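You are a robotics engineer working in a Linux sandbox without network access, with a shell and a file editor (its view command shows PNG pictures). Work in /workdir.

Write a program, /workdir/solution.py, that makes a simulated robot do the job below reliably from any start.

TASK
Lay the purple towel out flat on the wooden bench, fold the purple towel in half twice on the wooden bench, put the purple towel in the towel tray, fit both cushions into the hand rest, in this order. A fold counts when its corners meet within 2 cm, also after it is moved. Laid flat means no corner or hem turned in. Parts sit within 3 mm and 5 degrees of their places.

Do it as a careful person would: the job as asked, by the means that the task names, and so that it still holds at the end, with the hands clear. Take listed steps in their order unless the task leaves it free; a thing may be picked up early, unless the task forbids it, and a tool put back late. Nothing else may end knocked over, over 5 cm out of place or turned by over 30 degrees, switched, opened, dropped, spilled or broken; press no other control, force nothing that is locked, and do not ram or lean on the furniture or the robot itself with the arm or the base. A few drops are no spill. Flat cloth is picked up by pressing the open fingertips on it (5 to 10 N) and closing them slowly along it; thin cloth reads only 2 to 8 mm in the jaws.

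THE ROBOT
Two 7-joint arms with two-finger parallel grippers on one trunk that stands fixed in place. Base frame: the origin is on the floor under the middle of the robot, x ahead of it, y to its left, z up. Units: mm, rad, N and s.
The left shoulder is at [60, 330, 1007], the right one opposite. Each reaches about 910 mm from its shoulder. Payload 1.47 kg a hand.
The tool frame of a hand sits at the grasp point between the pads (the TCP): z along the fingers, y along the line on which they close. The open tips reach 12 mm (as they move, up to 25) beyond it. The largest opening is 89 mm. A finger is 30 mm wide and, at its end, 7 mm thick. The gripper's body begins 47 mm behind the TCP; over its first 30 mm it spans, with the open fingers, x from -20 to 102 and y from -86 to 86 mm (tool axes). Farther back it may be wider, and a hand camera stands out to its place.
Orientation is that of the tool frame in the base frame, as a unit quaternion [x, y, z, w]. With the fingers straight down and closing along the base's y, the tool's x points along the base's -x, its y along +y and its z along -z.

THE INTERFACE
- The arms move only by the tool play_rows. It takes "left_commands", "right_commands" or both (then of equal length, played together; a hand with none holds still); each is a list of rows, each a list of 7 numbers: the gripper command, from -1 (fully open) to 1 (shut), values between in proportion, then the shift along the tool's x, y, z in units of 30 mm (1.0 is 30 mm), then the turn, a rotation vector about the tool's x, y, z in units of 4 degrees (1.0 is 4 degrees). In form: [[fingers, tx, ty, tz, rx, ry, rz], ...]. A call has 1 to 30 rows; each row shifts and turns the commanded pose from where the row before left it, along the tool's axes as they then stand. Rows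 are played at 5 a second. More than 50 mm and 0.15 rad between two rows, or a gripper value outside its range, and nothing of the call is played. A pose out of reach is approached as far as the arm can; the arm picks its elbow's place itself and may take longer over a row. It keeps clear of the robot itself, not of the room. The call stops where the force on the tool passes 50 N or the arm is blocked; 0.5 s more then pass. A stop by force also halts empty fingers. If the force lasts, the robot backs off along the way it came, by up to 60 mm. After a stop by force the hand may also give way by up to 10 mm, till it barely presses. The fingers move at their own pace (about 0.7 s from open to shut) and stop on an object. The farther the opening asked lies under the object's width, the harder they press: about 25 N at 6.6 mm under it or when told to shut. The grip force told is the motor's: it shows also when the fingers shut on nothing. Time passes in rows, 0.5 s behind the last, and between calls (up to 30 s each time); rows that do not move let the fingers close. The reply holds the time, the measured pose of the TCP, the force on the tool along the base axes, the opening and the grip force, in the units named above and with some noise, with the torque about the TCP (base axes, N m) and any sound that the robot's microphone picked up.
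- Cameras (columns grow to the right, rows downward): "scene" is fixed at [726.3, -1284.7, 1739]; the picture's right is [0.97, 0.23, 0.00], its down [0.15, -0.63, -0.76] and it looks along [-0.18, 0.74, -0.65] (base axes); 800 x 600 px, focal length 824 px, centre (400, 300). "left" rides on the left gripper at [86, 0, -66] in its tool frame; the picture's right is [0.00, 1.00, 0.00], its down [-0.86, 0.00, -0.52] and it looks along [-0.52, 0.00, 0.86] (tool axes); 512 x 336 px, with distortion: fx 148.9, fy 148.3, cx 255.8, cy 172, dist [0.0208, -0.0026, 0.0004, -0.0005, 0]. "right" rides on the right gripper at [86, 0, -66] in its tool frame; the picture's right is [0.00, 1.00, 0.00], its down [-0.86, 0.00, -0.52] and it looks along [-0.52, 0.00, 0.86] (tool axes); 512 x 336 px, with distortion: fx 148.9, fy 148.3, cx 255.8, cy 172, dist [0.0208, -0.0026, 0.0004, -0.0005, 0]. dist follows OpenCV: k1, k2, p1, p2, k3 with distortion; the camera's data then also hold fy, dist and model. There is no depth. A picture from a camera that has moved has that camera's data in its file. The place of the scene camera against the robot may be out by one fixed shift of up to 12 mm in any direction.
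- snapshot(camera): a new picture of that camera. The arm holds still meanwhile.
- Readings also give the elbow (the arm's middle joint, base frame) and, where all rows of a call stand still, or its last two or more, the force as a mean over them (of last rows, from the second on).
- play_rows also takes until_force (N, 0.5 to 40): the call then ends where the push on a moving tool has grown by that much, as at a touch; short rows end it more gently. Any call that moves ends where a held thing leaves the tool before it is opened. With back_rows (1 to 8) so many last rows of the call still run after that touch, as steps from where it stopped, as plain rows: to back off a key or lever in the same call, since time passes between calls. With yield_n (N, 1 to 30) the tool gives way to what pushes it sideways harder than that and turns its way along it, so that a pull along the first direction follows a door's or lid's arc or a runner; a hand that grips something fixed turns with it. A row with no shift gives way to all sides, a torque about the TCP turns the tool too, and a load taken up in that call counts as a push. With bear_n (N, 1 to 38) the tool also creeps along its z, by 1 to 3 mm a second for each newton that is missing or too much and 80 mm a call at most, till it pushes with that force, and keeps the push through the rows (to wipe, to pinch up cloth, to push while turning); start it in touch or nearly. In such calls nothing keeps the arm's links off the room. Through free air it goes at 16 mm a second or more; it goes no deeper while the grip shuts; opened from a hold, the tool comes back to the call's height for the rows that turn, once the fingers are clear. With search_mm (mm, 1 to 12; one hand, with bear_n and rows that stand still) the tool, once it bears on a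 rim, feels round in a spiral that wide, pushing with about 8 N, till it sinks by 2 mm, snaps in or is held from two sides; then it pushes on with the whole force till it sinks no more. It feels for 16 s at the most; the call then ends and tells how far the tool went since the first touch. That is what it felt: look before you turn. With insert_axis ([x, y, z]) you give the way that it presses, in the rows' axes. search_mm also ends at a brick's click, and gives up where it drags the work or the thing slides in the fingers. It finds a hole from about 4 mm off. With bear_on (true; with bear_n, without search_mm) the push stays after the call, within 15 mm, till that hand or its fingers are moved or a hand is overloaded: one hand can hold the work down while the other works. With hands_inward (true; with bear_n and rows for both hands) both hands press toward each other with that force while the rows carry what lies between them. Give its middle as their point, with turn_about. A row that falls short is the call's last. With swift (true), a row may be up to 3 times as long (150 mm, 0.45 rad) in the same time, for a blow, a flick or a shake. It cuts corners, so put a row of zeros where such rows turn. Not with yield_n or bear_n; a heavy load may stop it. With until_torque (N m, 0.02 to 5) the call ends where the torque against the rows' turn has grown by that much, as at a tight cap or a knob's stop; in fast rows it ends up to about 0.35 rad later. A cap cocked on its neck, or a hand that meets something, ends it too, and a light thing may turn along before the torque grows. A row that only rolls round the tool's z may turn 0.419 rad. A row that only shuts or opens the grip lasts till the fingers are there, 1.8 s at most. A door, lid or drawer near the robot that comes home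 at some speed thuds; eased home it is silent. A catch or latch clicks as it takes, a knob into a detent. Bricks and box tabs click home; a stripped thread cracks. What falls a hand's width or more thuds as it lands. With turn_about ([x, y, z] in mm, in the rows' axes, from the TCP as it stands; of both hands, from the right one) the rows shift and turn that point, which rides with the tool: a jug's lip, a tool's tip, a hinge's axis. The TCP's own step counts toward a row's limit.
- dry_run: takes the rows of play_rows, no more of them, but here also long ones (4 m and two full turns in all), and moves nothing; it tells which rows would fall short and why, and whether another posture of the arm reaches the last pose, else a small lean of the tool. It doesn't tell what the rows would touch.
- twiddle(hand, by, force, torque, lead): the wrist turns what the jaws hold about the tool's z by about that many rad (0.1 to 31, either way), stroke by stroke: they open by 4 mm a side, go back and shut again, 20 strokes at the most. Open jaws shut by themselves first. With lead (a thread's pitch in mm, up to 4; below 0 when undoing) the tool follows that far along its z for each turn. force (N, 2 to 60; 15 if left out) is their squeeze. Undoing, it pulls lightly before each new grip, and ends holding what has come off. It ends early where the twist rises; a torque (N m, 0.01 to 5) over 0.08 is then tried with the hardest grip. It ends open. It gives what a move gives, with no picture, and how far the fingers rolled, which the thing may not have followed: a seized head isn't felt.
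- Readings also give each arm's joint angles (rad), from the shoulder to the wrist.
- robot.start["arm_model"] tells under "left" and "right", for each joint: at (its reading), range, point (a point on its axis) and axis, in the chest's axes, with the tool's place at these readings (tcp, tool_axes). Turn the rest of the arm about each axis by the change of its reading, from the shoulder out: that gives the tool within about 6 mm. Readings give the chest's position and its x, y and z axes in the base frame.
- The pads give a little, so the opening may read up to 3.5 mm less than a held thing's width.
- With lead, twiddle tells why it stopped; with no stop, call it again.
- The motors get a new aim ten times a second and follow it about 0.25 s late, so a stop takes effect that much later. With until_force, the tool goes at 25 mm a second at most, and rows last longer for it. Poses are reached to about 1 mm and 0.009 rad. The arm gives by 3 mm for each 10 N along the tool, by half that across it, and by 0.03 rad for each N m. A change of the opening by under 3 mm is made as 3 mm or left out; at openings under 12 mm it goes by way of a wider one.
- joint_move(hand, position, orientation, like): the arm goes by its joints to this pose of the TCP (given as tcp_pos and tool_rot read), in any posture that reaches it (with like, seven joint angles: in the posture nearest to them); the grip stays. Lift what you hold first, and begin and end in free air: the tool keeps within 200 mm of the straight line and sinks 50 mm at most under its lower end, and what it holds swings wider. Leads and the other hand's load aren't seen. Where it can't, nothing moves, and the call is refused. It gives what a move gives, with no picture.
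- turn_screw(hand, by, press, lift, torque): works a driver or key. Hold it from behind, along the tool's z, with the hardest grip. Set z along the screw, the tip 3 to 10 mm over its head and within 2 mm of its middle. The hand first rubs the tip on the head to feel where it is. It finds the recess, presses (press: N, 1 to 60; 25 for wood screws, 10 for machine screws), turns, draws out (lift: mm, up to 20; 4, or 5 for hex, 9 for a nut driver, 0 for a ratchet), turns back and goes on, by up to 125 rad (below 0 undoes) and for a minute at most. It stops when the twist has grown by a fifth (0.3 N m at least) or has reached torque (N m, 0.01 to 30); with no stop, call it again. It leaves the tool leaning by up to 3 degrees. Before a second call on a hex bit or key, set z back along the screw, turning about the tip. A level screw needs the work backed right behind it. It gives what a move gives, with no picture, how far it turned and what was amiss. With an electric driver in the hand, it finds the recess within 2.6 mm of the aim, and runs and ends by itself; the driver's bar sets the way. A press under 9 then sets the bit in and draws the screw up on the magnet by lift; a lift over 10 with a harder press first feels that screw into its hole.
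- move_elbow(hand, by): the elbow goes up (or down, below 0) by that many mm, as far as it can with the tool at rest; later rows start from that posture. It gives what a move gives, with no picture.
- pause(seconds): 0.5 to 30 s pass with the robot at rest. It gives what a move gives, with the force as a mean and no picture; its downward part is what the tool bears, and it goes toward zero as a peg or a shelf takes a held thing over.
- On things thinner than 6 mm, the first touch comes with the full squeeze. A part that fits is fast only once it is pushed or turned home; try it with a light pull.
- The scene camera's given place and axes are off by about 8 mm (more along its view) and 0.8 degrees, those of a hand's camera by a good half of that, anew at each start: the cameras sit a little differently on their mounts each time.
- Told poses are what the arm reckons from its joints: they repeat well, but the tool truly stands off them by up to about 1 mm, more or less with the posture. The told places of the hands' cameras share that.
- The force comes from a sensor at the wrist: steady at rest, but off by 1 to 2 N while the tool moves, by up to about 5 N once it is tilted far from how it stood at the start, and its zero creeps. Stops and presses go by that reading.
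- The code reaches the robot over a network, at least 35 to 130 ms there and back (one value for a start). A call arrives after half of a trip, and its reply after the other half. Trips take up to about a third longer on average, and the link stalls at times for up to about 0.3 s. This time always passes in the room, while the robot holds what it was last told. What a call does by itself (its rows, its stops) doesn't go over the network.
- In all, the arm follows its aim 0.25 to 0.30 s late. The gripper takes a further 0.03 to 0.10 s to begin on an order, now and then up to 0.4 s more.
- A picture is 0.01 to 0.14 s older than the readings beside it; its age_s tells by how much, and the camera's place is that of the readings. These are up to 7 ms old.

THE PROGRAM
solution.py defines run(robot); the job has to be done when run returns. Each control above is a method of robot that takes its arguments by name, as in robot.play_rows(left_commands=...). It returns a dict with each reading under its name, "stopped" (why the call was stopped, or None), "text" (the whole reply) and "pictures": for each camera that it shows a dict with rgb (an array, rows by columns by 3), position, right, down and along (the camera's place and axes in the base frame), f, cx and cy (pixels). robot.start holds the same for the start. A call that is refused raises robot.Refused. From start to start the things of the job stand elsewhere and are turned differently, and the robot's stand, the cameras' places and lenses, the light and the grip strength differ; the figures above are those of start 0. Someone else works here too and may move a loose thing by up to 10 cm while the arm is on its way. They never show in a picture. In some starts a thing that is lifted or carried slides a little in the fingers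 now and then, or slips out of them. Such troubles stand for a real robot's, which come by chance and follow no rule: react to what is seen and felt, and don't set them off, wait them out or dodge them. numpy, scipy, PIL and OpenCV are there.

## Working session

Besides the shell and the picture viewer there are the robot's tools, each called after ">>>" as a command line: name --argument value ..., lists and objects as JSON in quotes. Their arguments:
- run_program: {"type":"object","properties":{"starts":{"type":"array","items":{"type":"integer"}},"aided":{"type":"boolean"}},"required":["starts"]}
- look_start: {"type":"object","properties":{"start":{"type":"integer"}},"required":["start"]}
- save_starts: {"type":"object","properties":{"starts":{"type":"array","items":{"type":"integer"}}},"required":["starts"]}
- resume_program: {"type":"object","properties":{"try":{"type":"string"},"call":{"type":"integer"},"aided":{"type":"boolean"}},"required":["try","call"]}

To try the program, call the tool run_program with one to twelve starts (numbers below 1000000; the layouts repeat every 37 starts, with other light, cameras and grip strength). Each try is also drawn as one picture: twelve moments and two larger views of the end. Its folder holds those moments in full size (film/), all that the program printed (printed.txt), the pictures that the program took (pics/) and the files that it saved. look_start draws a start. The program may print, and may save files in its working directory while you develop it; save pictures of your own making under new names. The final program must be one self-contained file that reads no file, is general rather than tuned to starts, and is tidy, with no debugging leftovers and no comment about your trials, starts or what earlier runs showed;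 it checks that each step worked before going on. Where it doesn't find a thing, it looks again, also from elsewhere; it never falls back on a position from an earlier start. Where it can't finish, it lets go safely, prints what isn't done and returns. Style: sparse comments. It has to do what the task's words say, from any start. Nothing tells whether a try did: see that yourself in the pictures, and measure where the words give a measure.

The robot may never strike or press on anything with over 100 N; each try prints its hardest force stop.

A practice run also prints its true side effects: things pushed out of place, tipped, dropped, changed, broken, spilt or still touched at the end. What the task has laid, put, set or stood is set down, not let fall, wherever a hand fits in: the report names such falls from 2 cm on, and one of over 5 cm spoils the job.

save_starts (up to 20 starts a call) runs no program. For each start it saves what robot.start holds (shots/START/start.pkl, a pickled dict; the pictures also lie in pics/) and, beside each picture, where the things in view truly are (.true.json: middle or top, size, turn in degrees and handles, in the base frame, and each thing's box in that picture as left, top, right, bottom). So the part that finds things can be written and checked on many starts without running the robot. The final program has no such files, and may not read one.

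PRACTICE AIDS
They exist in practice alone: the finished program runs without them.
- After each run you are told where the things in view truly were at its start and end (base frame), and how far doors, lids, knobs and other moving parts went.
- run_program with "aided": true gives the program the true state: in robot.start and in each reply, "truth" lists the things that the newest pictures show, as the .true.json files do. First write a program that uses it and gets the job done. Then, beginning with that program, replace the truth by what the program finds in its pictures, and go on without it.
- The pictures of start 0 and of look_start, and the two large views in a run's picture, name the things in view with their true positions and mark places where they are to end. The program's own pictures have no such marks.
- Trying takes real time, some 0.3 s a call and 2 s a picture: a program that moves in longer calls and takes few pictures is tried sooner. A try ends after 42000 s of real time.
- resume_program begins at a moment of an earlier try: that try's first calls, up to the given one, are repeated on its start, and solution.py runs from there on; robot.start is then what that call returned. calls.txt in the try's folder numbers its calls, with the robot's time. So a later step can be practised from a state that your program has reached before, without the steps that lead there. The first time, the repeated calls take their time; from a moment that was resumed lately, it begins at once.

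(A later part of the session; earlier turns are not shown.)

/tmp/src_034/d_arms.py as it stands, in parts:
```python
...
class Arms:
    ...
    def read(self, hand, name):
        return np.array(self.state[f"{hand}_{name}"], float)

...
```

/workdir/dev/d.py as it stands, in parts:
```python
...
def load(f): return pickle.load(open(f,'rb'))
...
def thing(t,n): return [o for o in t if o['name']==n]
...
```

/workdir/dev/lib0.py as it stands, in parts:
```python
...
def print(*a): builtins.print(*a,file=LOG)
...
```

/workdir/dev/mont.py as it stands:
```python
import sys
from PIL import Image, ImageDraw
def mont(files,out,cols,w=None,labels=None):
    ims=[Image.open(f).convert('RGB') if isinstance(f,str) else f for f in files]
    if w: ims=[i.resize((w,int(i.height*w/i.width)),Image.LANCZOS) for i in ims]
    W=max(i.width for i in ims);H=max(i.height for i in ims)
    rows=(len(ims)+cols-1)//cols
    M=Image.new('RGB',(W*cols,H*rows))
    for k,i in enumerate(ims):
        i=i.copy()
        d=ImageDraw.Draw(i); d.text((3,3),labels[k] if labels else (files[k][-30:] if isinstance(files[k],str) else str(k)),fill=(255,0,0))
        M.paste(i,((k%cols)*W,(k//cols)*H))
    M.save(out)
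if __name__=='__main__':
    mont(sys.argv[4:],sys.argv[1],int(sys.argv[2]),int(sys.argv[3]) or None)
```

View /workdir/view/a.png

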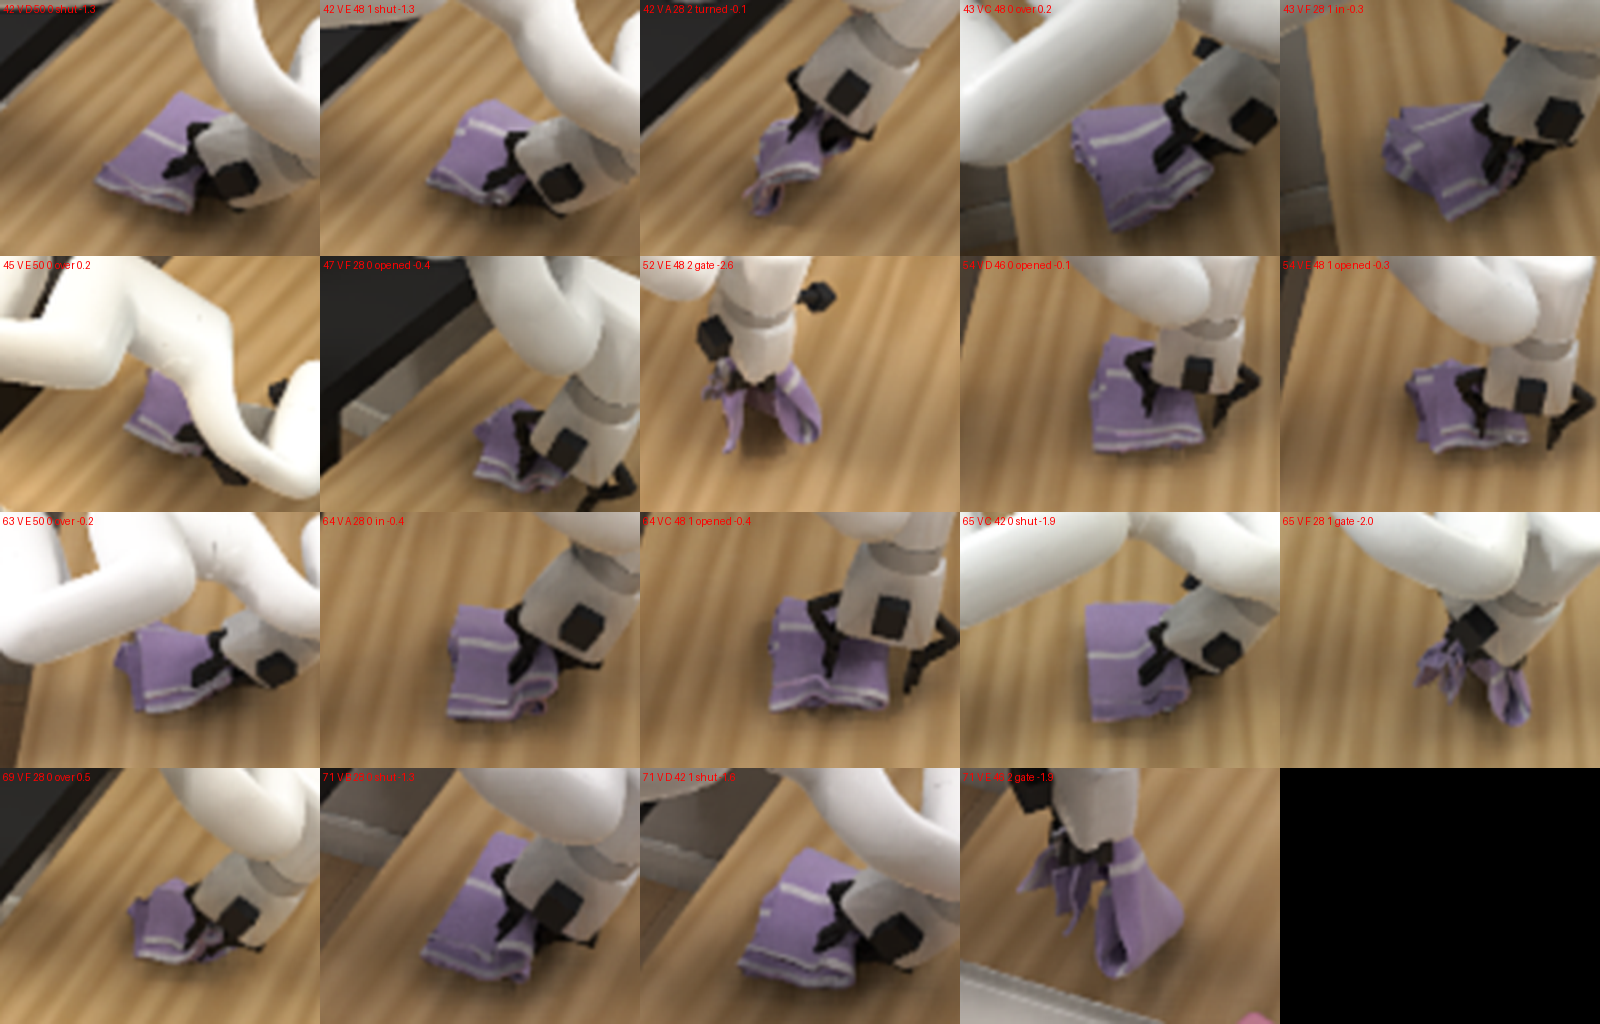

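```bash
cd /workdir; python3 dev/cb.py - 029; python3 dev/cb.py - 028;  sed -n '/def carry/,/def stow/p' /tmp/h_fold_tow.py | head -48
```

```text
2-1, 3-2, 4-3 (u,v), width
       0         12 [  1.7   0.9   7.7  10.7 -12.8  -2.2   0. ] [4.2 3.3 3.7 2.  1.7 3.3 0. ]
       down      12 [  1.6   0.8   7.7  10.7 -12.8  -2.7  84.5] [4.2 3.3 3.8 2.  1.7 3.3 5.1]
       shut      12 [  1.3   1.    7.6  11.  -13.3  -2.7  16.1] [4.1 3.1 3.8 2.  1.7 2.6 1.7]
       turned    12 [  1.4   0.9   8.6  11.5 -15.6   0.4  14.2] [4.1 3.1 3.5 2.9 1.9 3.3 0.9]
       gate      12 [  1.    0.3   7.7  12.5 -16.2   2.9  14.2] [4.3 5.1 3.6 2.2 2.5 2.9 0.9]
       over      12 [  0.1  -2.2   6.5  15.6 -18.2   3.8  14.2] [4.3 7.  3.8 4.7 2.3 3.8 0.8]
       in        12 [ -0.   -3.2   4.9  14.1 -17.2  -3.9  14.3] [4.5 7.6 3.9 4.1 2.7 3.7 1. ]
       opened    12 [ -0.3  -3.5   5.4  14.  -17.1  -2.9  71.3] [4.3 7.6 4.  4.4 2.7 3.8 4.4]
       released  12 [  0.   -3.3   5.4  13.8 -17.   -2.7  71. ] [4.2 7.6 4.  4.4 2.7 3.7 4.3]
2-1, 3-2, 4-3 (u,v), width
       0         10 [  2.   -0.1   1.8   2.8 -13.   -1.5   0. ] [2.6 2.3 2.8 2.4 2.9 3.5 0. ]
       down      10 [  2.   -0.3   1.9   2.9 -12.8  -2.   70.4] [2.8 2.  2.8 2.5 3.1 3.9 0.2]
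       shut      10 [  2.1  -0.3   1.9   2.6 -13.6  -3.1  15.6] [2.8 2.1 2.9 2.9 2.7 5.3 1.5]
       turned    10 [  0.2  -2.    2.4   2.1 -17.3  -2.1  12.4] [3.6 2.7 3.2 4.  4.3 6.9 1.8]
       gate      10 [  1.5  -4.    2.7   3.4 -14.5  -2.2  12.4] [3.4 4.6 2.9 4.7 2.6 5.8 1.8]
       over      10 [  0.4 -15.4   4.3   0.8 -16.5  -1.1  12.4] [6.2 6.2 3.6 6.4 2.7 6.8 1.8]
       in        10 [  2.4 -15.1   2.1   1.6 -16.4  -5.   12.7] [5.7 7.1 3.1 5.5 2.2 6.  1.9]
       opened    10 [  2.8 -14.4   2.3   1.4 -16.7  -3.9  70.1] [4.8 5.9 2.9 5.6 2.  5.5 0.4]
       released  10 [  2.8 -14.2   2.4   1.1 -16.8  -3.4  69.9] [4.9 5.9 2.9 5.6 1.9 5.7 0.3]
       last      9 [  7.2 -12.6   2.4   1.4 -15.3  -8.1  88.8] [4.4 5.9 3.4 5.3 2.8 6.3 0.2]
       end       10 [ 6.2 13.4 -2.8  0.6 15.4 -7.  88.7] [5.  5.2 4.  4.9 3.8 5.4 0.2]
    def carry(self, towel, corners):
        """Takes the folded towel by its far side and tows it over the tray's rim; its layers would shift if it hung free."""
        cell, tray, middle, depth = self.cell, self.tray, corners.mean(0), P.get("depth", 54)
        end = corners[2:].mean(0)
        inward, back = unit(middle - end), ray(wrap(tray.turn, 180) + 90)
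        pivot, swing = end + inward * depth + unit(corners[2] - corners[3]) * P.get("aside", 0), wrap(bearing(back) - bearing(inward))
        turn = bearing(inward) + 90
        turn += wrist_turns({"right": [(pivot, turn), (tray.middle, turn + swing)]})["right"]
        openings = np.arange(depth + 16, 19, -6.0)
        firm, light = np.degrees(np.arcsin(np.minimum([[13], [16]] / (openings + 7), 0.57)))
        stations = self.scoop(pivot, inward, turn, openings, cell.top - 1, firm)
        cell.jaws["right"], self.middle = openings[0], middle
        if cell.travel({"right": shifted(stations[0], [0, 0, 45])}) and cell.move({"right": stations[0]}, 9):
            note("down")  # dev
            cell.trace({"right": np.repeat(stations, 2, 0)}, np.repeat(openings, 2))
            cell.grip(["right"], 0)
        note("shut")  # dev
        if not 10.5 < cell.width("right") < 35:
            self.let_go({"right": inward})
            return False

        def towed(place, height, part=1.0):
            # The layers stay put as long as the bend at the fingertips stays the same.
            lean = P.get("tilt", 25) - np.degrees(np.arcsin((height - 8) / (150 - depth)))
            return cell.over(place, height, turn + swing * part, lean * turned(inward, swing * part))

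        low, high = P.get("low", 25), P.get("high", 55)
        goal = tray.middle + turned(pivot - middle, swing) - 8 * back
        gate, swing = goal + 193 * back, swing - P.get("over", 10)
        head = turned(inward, swing)
        bend = [towed(pivot - 20 * inward + 25 * (turned(back, swing * part) - back), low, part) for part in (0, 0.33, 0.67, 1)]
        cell.move({"right": bend}, 15)
        note("turned")  # dev
        cell.move({"right": towed(gate, high)}, 20)
        note("gate")  # dev
        cell.move({"right": towed(goal + 45 * back, high)}, 15)
        note("over")  # dev
        stations = self.scoop(goal, head, turn + swing, openings, cell.top + 6, light)[:1:-1]
        cell.move({"right": stations[0]}, 10)
        self.middle = tray.middle
        note("in")  # dev
        cell.trace({"right": stations}, openings[:1:-1])
        note("opened")  # dev
        cell.shift(["right"], [0, 0, 70], 20)
        note("released")  # dev
        self.tray = tray = cell.locate(tray_in, "towel tray", 300, tray.middle)[0]
        keep_pic("tray")  # dev
        towel = self.look(4)
```

```bash
cd /workdir; cat > /tmp/t2.py <<'EOF'
exec(open('/workdir/dev/d.py').read())
for s in (54,63):
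  o=[]
  for f in sorted(glob.glob('/workdir/runs/036_start%d/v*.pkl'%s)):
    p,t,m=load(f); T=thing(t,'mani tray'); o.append('%s %s'%(f[-6:-4],[int(x) for x in (T[0].get('top') or T[0]['centre'])[:2]] if T else None))
  print(s,*o)
EOF
python3 /tmp/t2.py; for s in 54 63; do grep -A14 'spoilt' runs/036_start$s/log.txt | grep -v '^ *T \|sides\|look' | sed -E 's/ wall=[0-9]+//; s/ +/ /g' | cut -c1-150; done; python3 dev/decide.py runs/036_start63 runs/036_start54/v{09,10,15,16,17,18,19,20,21,22,23}.pkl
```

```text
54 01 [407, -512] 02 [407, -512] 03 [407, -512] 04 [407, -512] 05 [407, -512] 06 [407, -512] 07 [407, -512] 08 [407, -512] 09 [375, -541] 10 [375, -541] 11 [375, -541] 12 [375, -541] 13 [375, -541] 14 [375, -541] 15 [375, -541] 16 [346, -572] 17 [346, -572] 18 [346, -572] 19 [346, -572] 20 [346, -572] 21 [346, -572] 22 [346, -572] 23 [346, -572] 24 [346, -572] 25 [346, -572]
63 01 [452, -517] 02 [452, -517] 03 [452, -517] 04 [452, -517] 05 [452, -517] 06 [452, -517] 07 [452, -517] 08 [452, -518] 09 [452, -518] 10 [452, -518] 11 [452, -518] 12 [452, -518] 13 [452, -518] 14 [452, -518] 15 [452, -518] 16 [452, -518] 17 [452, -518] 18 [452, -518] 19 [452, -518] 20 [452, -518] 21 [452, -518] 22 [452, -518]
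* spoilt 2
* drag right [ 471.8 -461.1] [480. 70.] -51 46 True False
[129] press t=241.8 r [ 494.9 -444.6 781.9 -51.1 0.4 0.1] sw4 F[-0.2 1.4 7.6] w56.8 g2
[130] shut t=244.4 r [ 472.5 -461.6 781.9 -51.5 0.1 -0.6] sw3 F[-0.5 0.4 5.7] w5.3 g17
[132] dragged t=253.2 r [479.9 72.1 782.5 -4.8 0.5 0.1] sw24 F[-2.4 -2.8 13.4] w4.4 g28
[133] opened t=255.0 r [480.8 94.3 779.7 -4.6 0.2 0.1] sw25 F[ 1. -1.5 6.6] w50.4 g1
[134] released t=256.2 r [479.1 93.1 851.5 -4.6 -0.1 0.3] sw22 F[ 0.2 -0.3 -0.4] w49.7 g0
--
* spoilt 2
* drag right [ 434.3 -483.9] [480. 70.] -45 40 True False
[239] press t=430.5 r [ 455.9 -465.3 782.1 -44.7 0.8 -0.1] sw3 F[0.8 0.1 6.7] w56.4 g1
[240] shut t=432.5 r [ 437.6 -484.5 786.8 -44.6 0.7 -0.2] sw2 F[1.3 0.2 6.1] w7.1 g23
[242] dragged t=441.7 r [481.3 71.9 784. -4.7 0.8 0.1] sw26 F[-2.4 -5. 17.7] w6.4 g22
[243] opened t=443.5 r [482.8 93.3 780.5 -4.9 0.6 -0.3] sw27 F[-0.7 -2.8 10.7] w51.3 g4
 TXT[244] ['stopped in row 3 (right hand): the held thing left the tool; the commanded pose is now the measured one']
[244] released t=444.6 r [481.2 91.2 832.2 -4.8 0.3 0.1] sw25 F[ 0. 0. -0.3] w49.7 g0
* spoilt 2
* drag right [ 379.2 -561.6] [480. 70.] -26 -159 True False
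* raise right 1 -0.19
[140] press t=262.2 r [ 368.8 -584.4 778.1 -26.3 0.4 0.4] sw0 F[-0.7 1.3 6.7] w56.4 g2
[141] shut t=264.6 r [ 381.4 -562.6 781.2 -26.2 0.7 -0. ] sw0 F[-0.5 -1.5 6.6] w4.8 g28
[143] dragged t=273.8 r [ 482.4 71.4 776.9 -116.7 0.1 -0.1] sw13 F[-0.2 -1.2 7.2] w4.4 g28
[144] opened t=275.6 r [ 461.5 80.1 774.7 -116.4 0. 0.2] sw10 F[ 0.8 -0.3 1.6] w50.0 g0
[145] released t=276.9 r [ 461.4 80.6 849.6 -116.5 0.1 0.2] sw8 F[-0.3 0. -0.3] w49.6 g0
```

View /workdir/view/a.png

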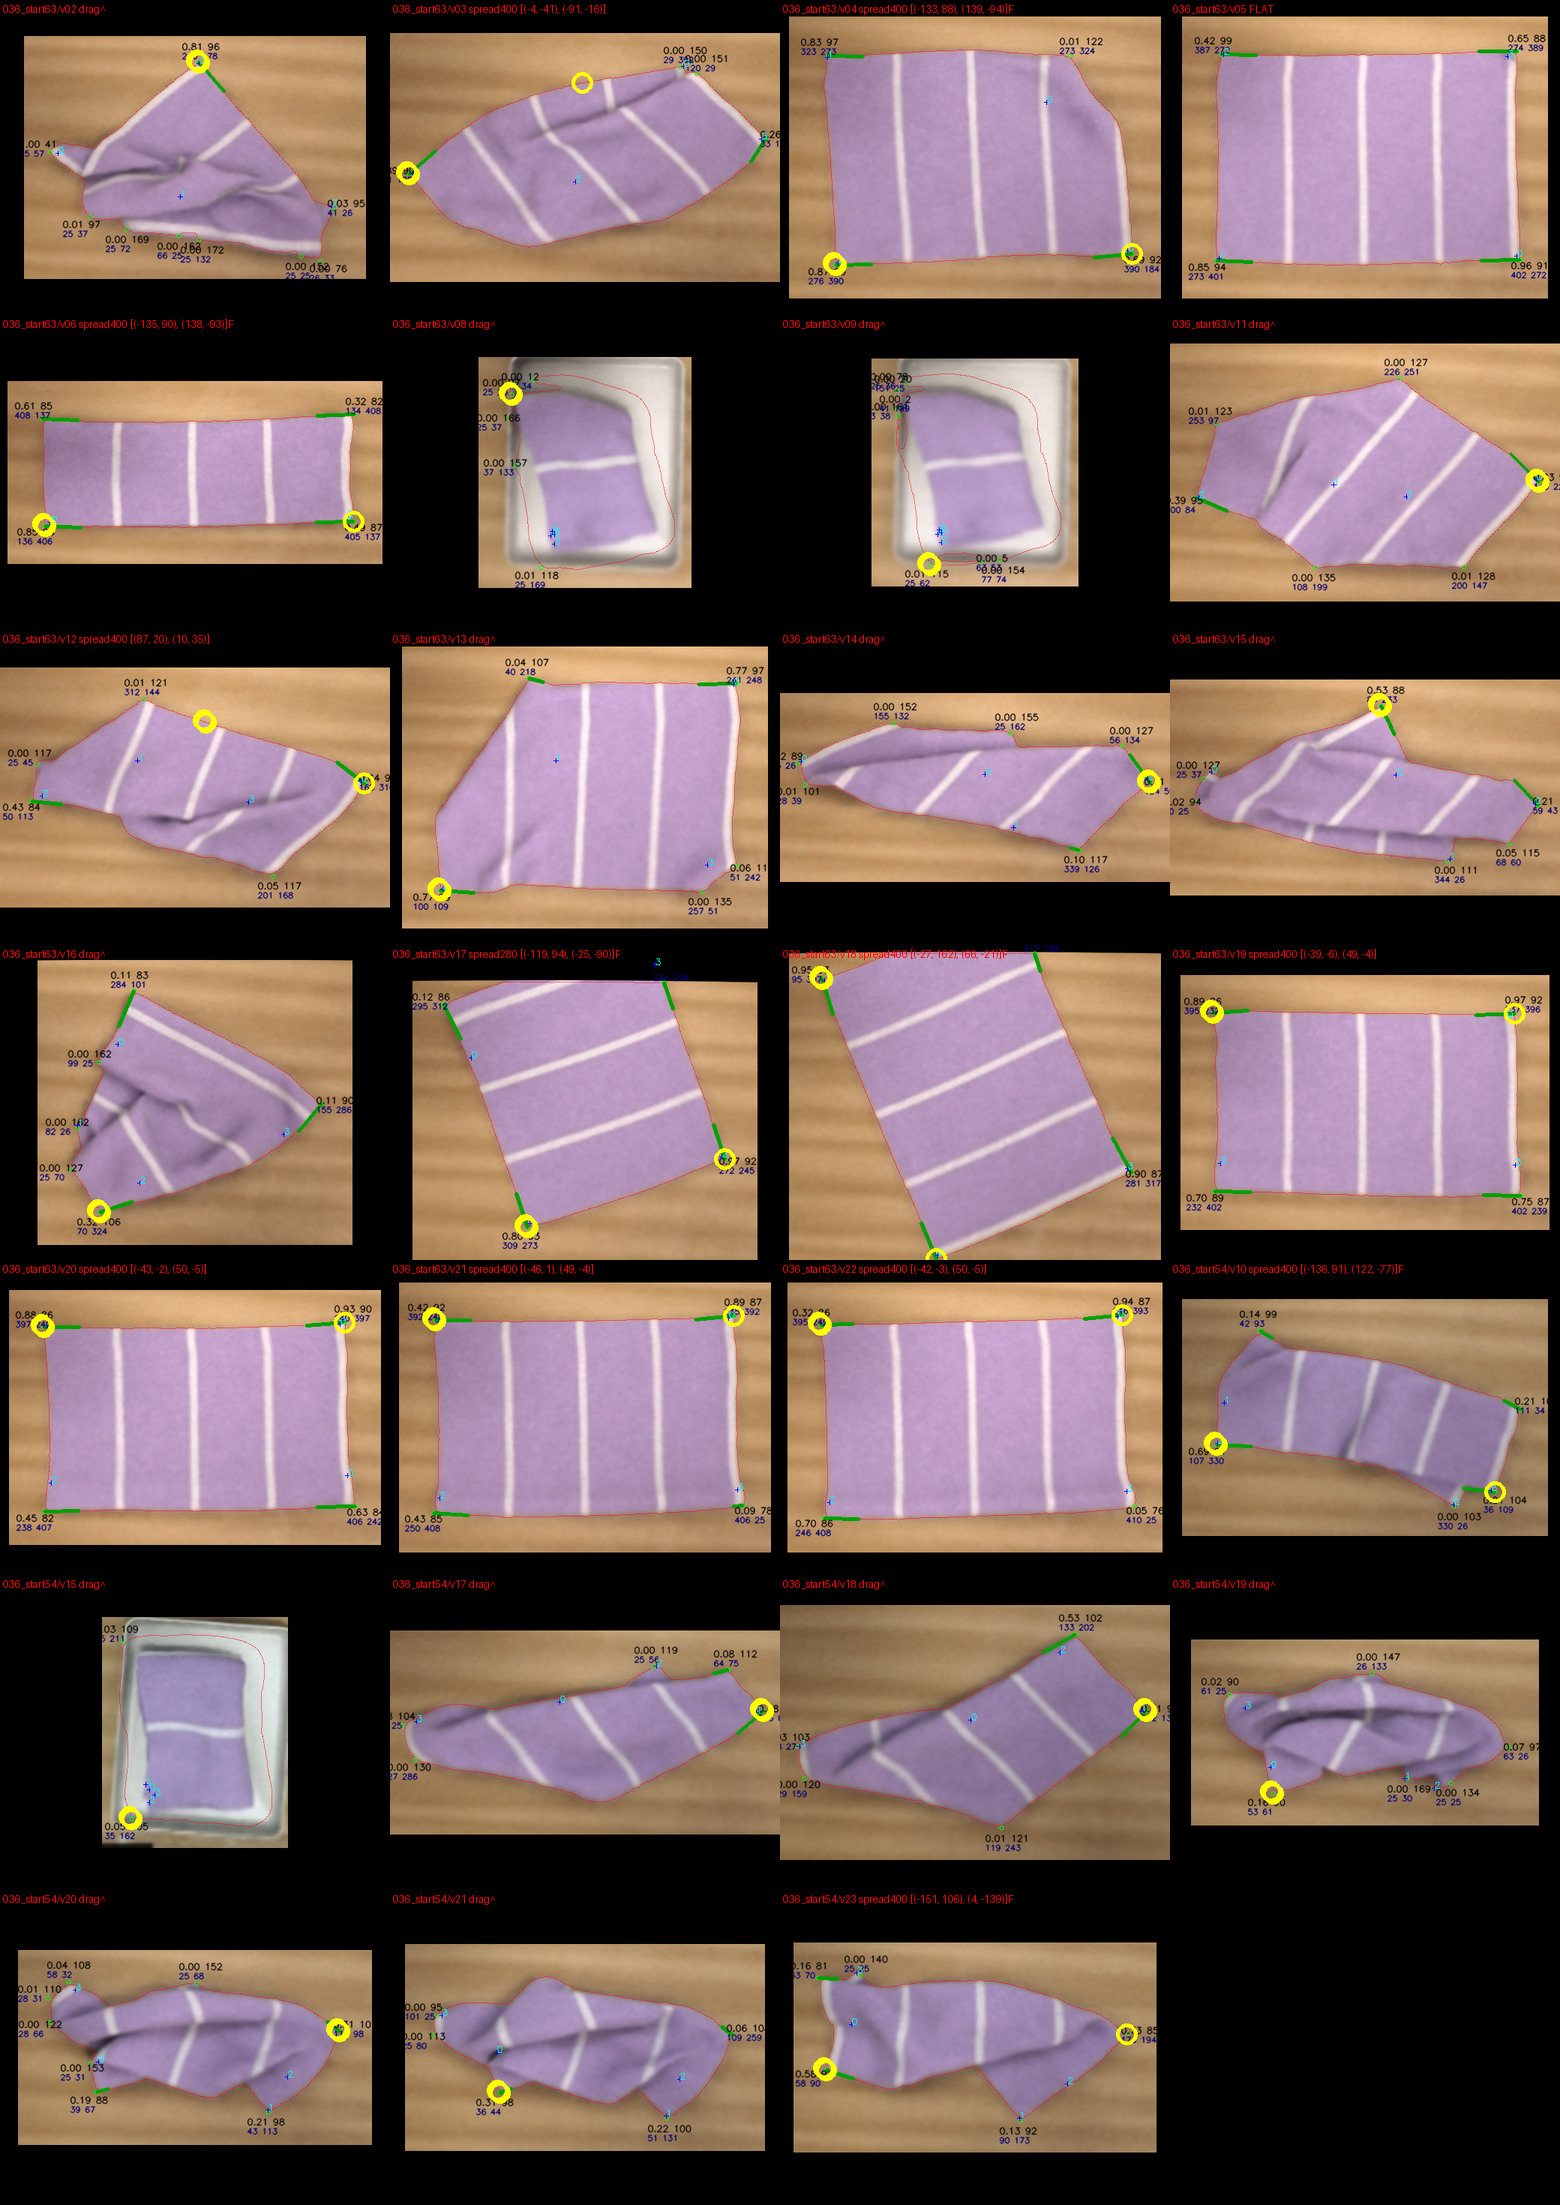

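```bash
cd /workdir; grep -A22 'look v20' runs/036_start63/log.txt | sed -E 's/ wall=[0-9]+//; s/ +/ /g; s/ sw[0-9]+ F\[[^]]*\]//g' | cut -c1-170; grep -A14 'look v04' runs/036_start63/log.txt | sed -E 's/ wall=[0-9]+//; s/ +/ /g; s/ sw[0-9]+ F\[[^]]*\]//g' | cut -c1-170 | tail -7
```

```text
[284] look v20 area 0.88 [([458, -180], 0.72), ([703, -165], 0.96), ([698, 235], 0.86), ([451, 234], 0.44)]
 T [[702, -160, 757], [697, 230, 748], [490, 225, 743], [500, -170, 743]] open 0.87 top 757
* sides [413.5 244. 402.2 246.8] 4.2 0.89
* spread [(array([668.8, 203.8]), -43, -2, True, 45), (array([ 671. , -137.9]), 49, -4, True, 45)] 400.0 False
 TXT[285] elbow [ 288.1 349. 1198.1] [685.3 220.7 868.5] [-11.3 41.1 29.9 80.1 -21. 64.2 -21.8]
* raise right 12 0.32
 TXT[286] elbow [ 286.9 349. 1198. ] [685.3 220.9 869. ] [-11.4 41. 29.9 80.1 -21. 64.2 -21.9]
 TXT[287] elbow [ 311. 348.8 1165. ] [686.8 223.7 776.3] [ -9.5 48.6 26.2 82.6 -24.2 54.6 -20.1]
 TXT[288] elbow [ 314.9 349.1 1160.1] [687.5 223.7 764.9] [ -9.3 49.9 25.8 82.4 -24.4 53.4 -20.1]
[288] press t=620.4 l [687.5 223.7 764.9 -43.3 -0.1 -0.1] w56.4 g1 r [ 691.9 -154.3 764.7 49.4 0.1 0.2] w56.4 g2
 T [[701, -159, 758], [698, 229, 749], [490, 225, 743], [500, -170, 743]] open 0.87 top 758
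[289] shut t=626.8 l [671.4 204.4 767.7 -43.2 -0.2 -0.2] w3.2 g27 r [ 673.9 -137.2 768.3 49.5 0.6 0.3] w4.0 g10
 T [[675, -135, 770], [675, 203, 754], [492, 225, 743], [505, -170, 743]] open 0.84 top 770
[290] lifted t=629.7 l [ 361.9 202.6 1045.8 -45. -23.1 0.6] w3.2 g28 r [ 363.2 -130.8 1046.8 45.9 -23.5 -0.4] w3.6 g10
 T [[366, -129, 1049], [360, 201, 1032], [344, 237, 802], [362, -157, 799]] open 0.24 top 1049
 TXT[291] ['touch']
[291] taut t=631.2 l [ 363.9 212.9 1051. -44.6 -23. -0.3] w3.2 g28 r [ 365. -142. 1052.3 46.1 -23.4 -0.1] w3.2 g28
 T [[367, -140, 1054], [362, 211, 1037], [350, 236, 807], [390, -154, 807]] open 0.21 top 1054
[292] laid t=635.6 l [674.3 210.1 774.9 -44.8 -0.6 -0.1] w3.2 g28 r [ 675.8 -141.6 775.6 44.7 -0.1 0.1] w3.2 g28
 T [[677, -139, 778], [678, 208, 761], [464, 227, 743], [475, -170, 743]] open 0.91 top 778
[293] opened t=637.2 l [690.5 227.1 774.3 -44.8 -0. 0.3] w50.4 g0 r [ 691.8 -158.5 774.6 44.7 0.1 0. ] w50.4 g0
 T [[704, -158, 757], [699, 229, 743], [464, 227, 743], [475, -170, 743]] open 0.93 top 757
[294] released t=639.2 l [690.9 226.3 849. -44.8 -0. 0.3] w50.4 g0 r [ 691.5 -158.4 849.9 44.7 0.1 0. ] w50.4 g0
 T [[637, -54, 743], [693, 239, 748], [453, 197, 744], [464, -135, 745]] open 0.91 top 766
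[58] lifted t=129.9 l [ 364.7 204.7 1048.6 -62.7 -23.6 -0.2] w3.2 g6 r [ 363.8 -131.8 1048.4 63.6 -23.5 -0.3] w4.0 g28
 T [[307, -157, 794], [339, 232, 796], [356, 204, 1026], [354, -130, 1029]] open 0.15 top 1045
 TXT[59] ['touch']
[59] taut t=131.4 l [ 364.3 212. 1051.4 -62.9 -23.2 0.1] w3.2 g6 r [ 364.3 -141.6 1052. 63.9 -23.2 -0.1] w4.0 g28
 T [[310, -151, 795], [341, 235, 799], [356, 211, 1029], [355, -140, 1032]] open 0.13 top 1048
[60] laid t=135.8 l [676.1 209.7 774.5 -44.9 -0. -0.1] w3.2 g6 r [ 676.5 -139.7 774.6 44.8 -0. 0.1] w4.0 g28
```

```bash
cd /workdir && wc -l src/* dev/*.py && cat src/h_fold.py
```

```text
   166 src/a_vision.py
    78 src/b_plan.py
    81 src/c_things.py
   172 src/c_towel.py
   188 src/d_arms.py
   115 src/f_cell.py
   232 src/g_cloth.py
   180 src/h_fold.py
   176 src/i_cushions.py
    12 src/z_run.py
    12 dev/build.py
    24 dev/ca.py
    24 dev/cb.py
    14 dev/cc.py
     6 dev/cv.py
    34 dev/d.py
    25 dev/decide.py
     8 dev/e1.py
    32 dev/e10.py
    32 dev/e11.py
    34 dev/e12.py
    20 dev/e13.py
    42 dev/e14.py
    42 dev/e15.py
    34 dev/e16.py
    27 dev/e17.py
    15 dev/e18.py
    25 dev/e19.py
    28 dev/e2.py
    40 dev/e20.py
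    26 dev/e21.py
    63 dev/e22.py
    59 dev/e3.py
    30 dev/e4.py
    17 dev/e5.py
    15 dev/e6.py
    10 dev/e7.py
    46 dev/e8.py
    17 dev/e9.py
    17 dev/f1.py
    28 dev/fa.py
    29 dev/fb.py
    30 dev/fing.py
    80 dev/fing2.py
    22 dev/fo.py
    92 dev/hooks.py
   112 dev/lib0.py
    46 dev/mock.py
    15 dev/mont.py
    13 dev/sc.py
    24 dev/sm.py
    16 dev/sn.py
    15 dev/st.py
    19 dev/views.py
    13 dev/z_run.py
  2772 total


# For no, one and two folds: the outline's size, its leeway, how far it may stray from straight, and the least fill.
SHAPES = [((LONG - 4, SHORT - 1), (15, 11), 8.5, 0.965), ((LONG + 2, 136), (18, 17), 12, 0.9), ((203, 143), (16, 16), 13, 0.85)]


class Spoilt(Exception):
    pass


class Folder(Cloth):
    """Folds the towel twice and lays it in its tray."""

    def check(self, hand, turn, corner, outs, layers, limit):
        """Looks straight down on a stack of corners, which has to be even."""
        cell, ahead = self.cell, 14 * (ray(turn) @ outs.sum(0) < 0)
        cell.move({hand: pose(raised(corner + (ahead - LENS[0]) * ray(turn), cell.top + 85), turn)})
        stagger = stagger_in(cell.picture(hand), cell.top + 5 * layers, corner, outs)
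        keep("k%03d_%d%s" % (DEV["calls"], layers, hand[0]), (DEV["pic"], DEV["truth"], cell.mount[hand], corner, outs))  # dev
        note("check", hand, layers, stagger)  # dev
        if norm(stagger / limit) > P.get("strict", 1):
            raise Spoilt

    def fold(self, grips, layers, aim):
        """Carries each corner in an arc to its mate; grips gives corner, mate and the lifted hem's way for each hand.

        Over the mates the hands look again, and aim turns what they see into better goals.
        """
        cell, bites = self.cell, {}
        depth, inset, clear = ((36, 18, 10), (46, 30, 3))[layers - 1]
        for hand, (corner, mate, hem) in grips.items():
            bite = bites[hand] = Bite(corner + hem * inset, unit(mate - corner), depth, 2 * (layers - 1))
            bite.turn = wrist_turn(hand, bite.spot, bite.turn, near=bearing(-hem) if len(grips) == 2 else None)
        if not self.pinch(bites, layers):
            return False
        mates = {hand: mate for hand, (_, mate, _) in grips.items()}
        outs = {hand: np.array([bites[hand].still, -hem]) for hand, (_, _, hem) in grips.items()}
        goals = {hand: mates[hand] - (44, inset - P.get("skew", -1) * (layers - 1)) @ outs[hand] for hand in grips}

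        def room(lean):
            return min(slack(hand, cell.over(goals[hand] + 44 * bite.still, 25, 0, -bite.still * lean)) for hand, bite in bites.items())

        def arc(angles):
            return {hand: [cell.over(bite.spot + (goals[hand] - bite.spot) * (1 - np.cos(a)) / 2,
                                     0.4 * norm(goals[hand] - bite.spot) * np.sin(a) + 3 * layers + (3.5 * layers + 3 + clear) * a / np.pi,
                                     bite.turn, bite.still * lean * min(np.cos(a), 0)) for a in np.radians(angles)] for hand, bite in bites.items()}

        lean = next((lean for lean in range(22, 0, -2) if room(lean) > 2), 0)
        note("lean", lean)  # dev
        for angles in (np.linspace(22.5, 180, 8), [160, 180], [160, 180]):
            cell.move(arc(angles), 30)
            note("down")  # dev
            if not self.holds(grips):
                break
            views = {}
            for hand in grips:
                views[hand] = cell.picture(hand)
                keep("d%03d_%d%s" % (DEV["calls"], layers, hand[0]), (DEV["pic"], DEV["truth"], cell.mount[hand], mates[hand], outs[hand], goals[hand]))  # dev
                mates[hand] = corner_in(views[hand], cell.top + 6 * layers - 1, mates[hand], outs[hand])
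            before, goals = goals, aim(views, mates, outs, goals)
            note("mate", mates, [goals[hand] - before[hand] for hand in grips])  # dev
            if all(norm(goals[hand] - before[hand]) < 7 for hand in grips):
                break
        cell.move(arc([180]), 5)
        note("drawn")  # dev
        openings = np.arange(8 + 5 * layers, depth + 10 + 10 * layers, 7.0)
        cell.trace({hand: self.scoop(goals[hand] - 2 * layers * bite.still, -bite.still, bite.turn, openings, cell.top + 6 * layers + clear, lean)
                    for hand, bite in bites.items()}, openings)
        note("opened")  # dev
        cell.move({hand: pose(cell.at(hand)[:3] + raised(8 * bite.still, 75), bite.turn) for hand, bite in bites.items()}, 20)
        note("released")  # dev
        for hand, bite in bites.items():
            self.check(hand, bite.turn, mates[hand], outs[hand][::-1] if layers == 1 else outs[hand], 2 * layers, ((18, 14), (20, 18))[layers - 1])
        return True

    def fold_forward(self, towel, corners):
        near_left, near_right, far_right, far_left = corners

        def aim(views, mates, outs, goals):
            # The next fold pushes the upper layer out at its end, so that layer is laid a little to the right.
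            middle = sum(mates.values()) / 2
            way = bearing(mates["left"] - mates["right"]) - 90
            return {hand: middle + turned(np.array([35 + side * P.get("k", 4), side * (LONG / 2 - 17) - P.get("s", 5)]), way) for hand, side in SIDE.items()}

        hem = unit(far_right - far_left)
        self.middle = (corners.mean(0) + corners[:2].mean(0)) / 2
        return self.fold({"left": (far_left, near_left, hem), "right": (far_right, near_right, -hem)}, 1, aim)

    def fold_across(self, towel, corners):
        near_left, near_right, far_right, far_left = corners
        stripe = FIRST_STRIPE[towel.white(near_left, far_left) > towel.white(near_right, far_right)]

        def aim(views, mates, outs, goals):
            # How much cloth the pinch has taken up varies; the first stripe behind it tells.
            goal, (ahead, aside) = goals["left"], outs["left"]
            plan = Plan(views["left"], goal - 100, goal + 100, self.cell.top + 23, 0.5)
            gap = stripe_in(plan, goal + 8 * aside, -ahead, stripe - 54, stripe - 8)
            note("stripe", stripe, gap)  # dev
            return {"left": goal + ahead * ((mates["left"] - goal) @ ahead - (stripe + P.get("over2", 4) - gap if gap else 33))}

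        self.middle = (corners.mean(0) + corners[1:3].mean(0)) / 2
        return self.fold({"left": (near_left, near_right, unit(far_left - near_left))}, 2, aim)

    def scoop(self, pivot, inward, turn, openings, floor, leans):
        """Poses in which the inner finger stays over the pivot while the outer one slides along the floor."""
        stations = []
        for opening, lean in np.broadcast(openings, np.radians(leans)):
            tips = raised(pivot - inward * opening / 2 * np.cos(lean), floor + (7 + opening / 2) * np.sin(lean))
            at = pose(tips, turn, inward * np.degrees(lean))
            stations.append(shifted(at, -frame(at)[:, 2] * tip_length(opening)))
        return np.array(stations)

    def carry(self, towel, corners):
        """Scoops the folded towel up by its far side and lays it in the tray hems first, so that nothing rubs its layers apart."""
        cell, tray, middle, depth = self.cell, self.tray, corners.mean(0), P.get("depth", 80)
        end = corners[2:].mean(0)
        inward, back = unit(middle - end), ray(wrap(tray.turn, 180) + 90)
        pivot, swing = end + inward * depth + unit(corners[2] - corners[3]) * P.get("aside", 38), wrap(bearing(back) - bearing(inward))
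        turn = bearing(inward) + 90
        turn += wrist_turns({"right": [(pivot, turn), (tray.middle, turn + swing)]})["right"]
        openings = np.linspace(min(depth + 16, OPEN), 22, 12)
        firm, light = np.degrees(np.arcsin(np.minimum([[13], [16]] / (openings + 7), 0.57)))
        stations = self.scoop(pivot, inward, turn, openings, cell.top - 1, firm)
        cell.jaws["right"], self.middle = openings[0], middle
        if cell.travel({"right": shifted(stations[0], [0, 0, 45])}) and cell.move({"right": stations[0]}, 9):
            note("down")  # dev
            cell.trace({"right": np.repeat(stations, 2, 0)}, np.repeat(openings, 2))
            cell.grip(["right"], 0)
        note("shut")  # dev
        if not 10.5 < cell.width("right") < 35:
            self.let_go({"right": inward})
            return False
        goal, length = tray.middle + turned(pivot - middle, swing) - P.get("ahead", 4) * back, 152 - depth
        cell.move({"right": [cell.over(pivot + inward * behind, height, turn, 28 * inward) for behind, height in ((0, 60), (15, length + 30))]}, 20)
        note("turned")  # dev
        slopes = np.radians([90, 62, 34, 12])
        arc = [(length + 5, length + 30), *zip(length * (1 - np.cos(slopes)), 8 + length * np.sin(slopes))]
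        way = [cell.over(goal + back * behind, height, turn + swing, 28 * back) for behind, height in arc]
        cell.move({"right": way[0]}, 25)
        note("gate")  # dev
        cell.move({"right": way[1:]}, 12)
        note("over")  # dev
        stations = self.scoop(goal, back, turn + swing, openings, cell.top + 6, light)[:1:-1]
        cell.move({"right": stations[0]}, 10)
        self.middle = tray.middle
        note("in")  # dev
        cell.trace({"right": stations}, openings[:1:-1])
        note("opened")  # dev
        cell.shift(["right"], [0, 0, 70], 20)
        note("released")  # dev
        self.tray = tray = cell.locate(tray_in, "towel tray", 300, tray.middle)[0]
        keep_pic("tray")  # dev
        towel = self.look(4)
        note("inside", np.abs(tray.own(towel.line)).max(0) - TRAY[:2] / 2, tray.own(towel.middle))  # dev
        if (np.abs(tray.own(towel.line)) > TRAY[:2] / 2 - 4).any():
            raise Spoilt
        self.check("right", 125, towel.quad()[0][0] + 15 * across(back), np.array([across(back), back]), 4, 19)
        return True

    def stow(self):
        """Looks, then takes the next step that the towel's shape allows; a spoilt fold is opened again."""
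        steps, done = (self.fold_forward, self.fold_across, self.carry), 0
        for _ in range(P.get("ops", 70)):
            if done == 2:
                self.tray = self.cell.locate(tray_in, "towel tray", 330, self.tray and self.tray.middle)[0]
            towel = self.look(2 ** done)
            corners = towel.shaped(*SHAPES[done])
            try:
                if corners is not None:
                    done += steps[done](towel, corners)
                elif done:
                    raise Spoilt
                else:
                    self.open_up(towel)
            except Spoilt:
                note("spoilt", done)  # dev
                done, self.held_at, self.spreads = 0, [], [LONG] * 6
            if done == len(steps):
                return self.tray
        raise Unfinished("the towel would not lie evenly")
```

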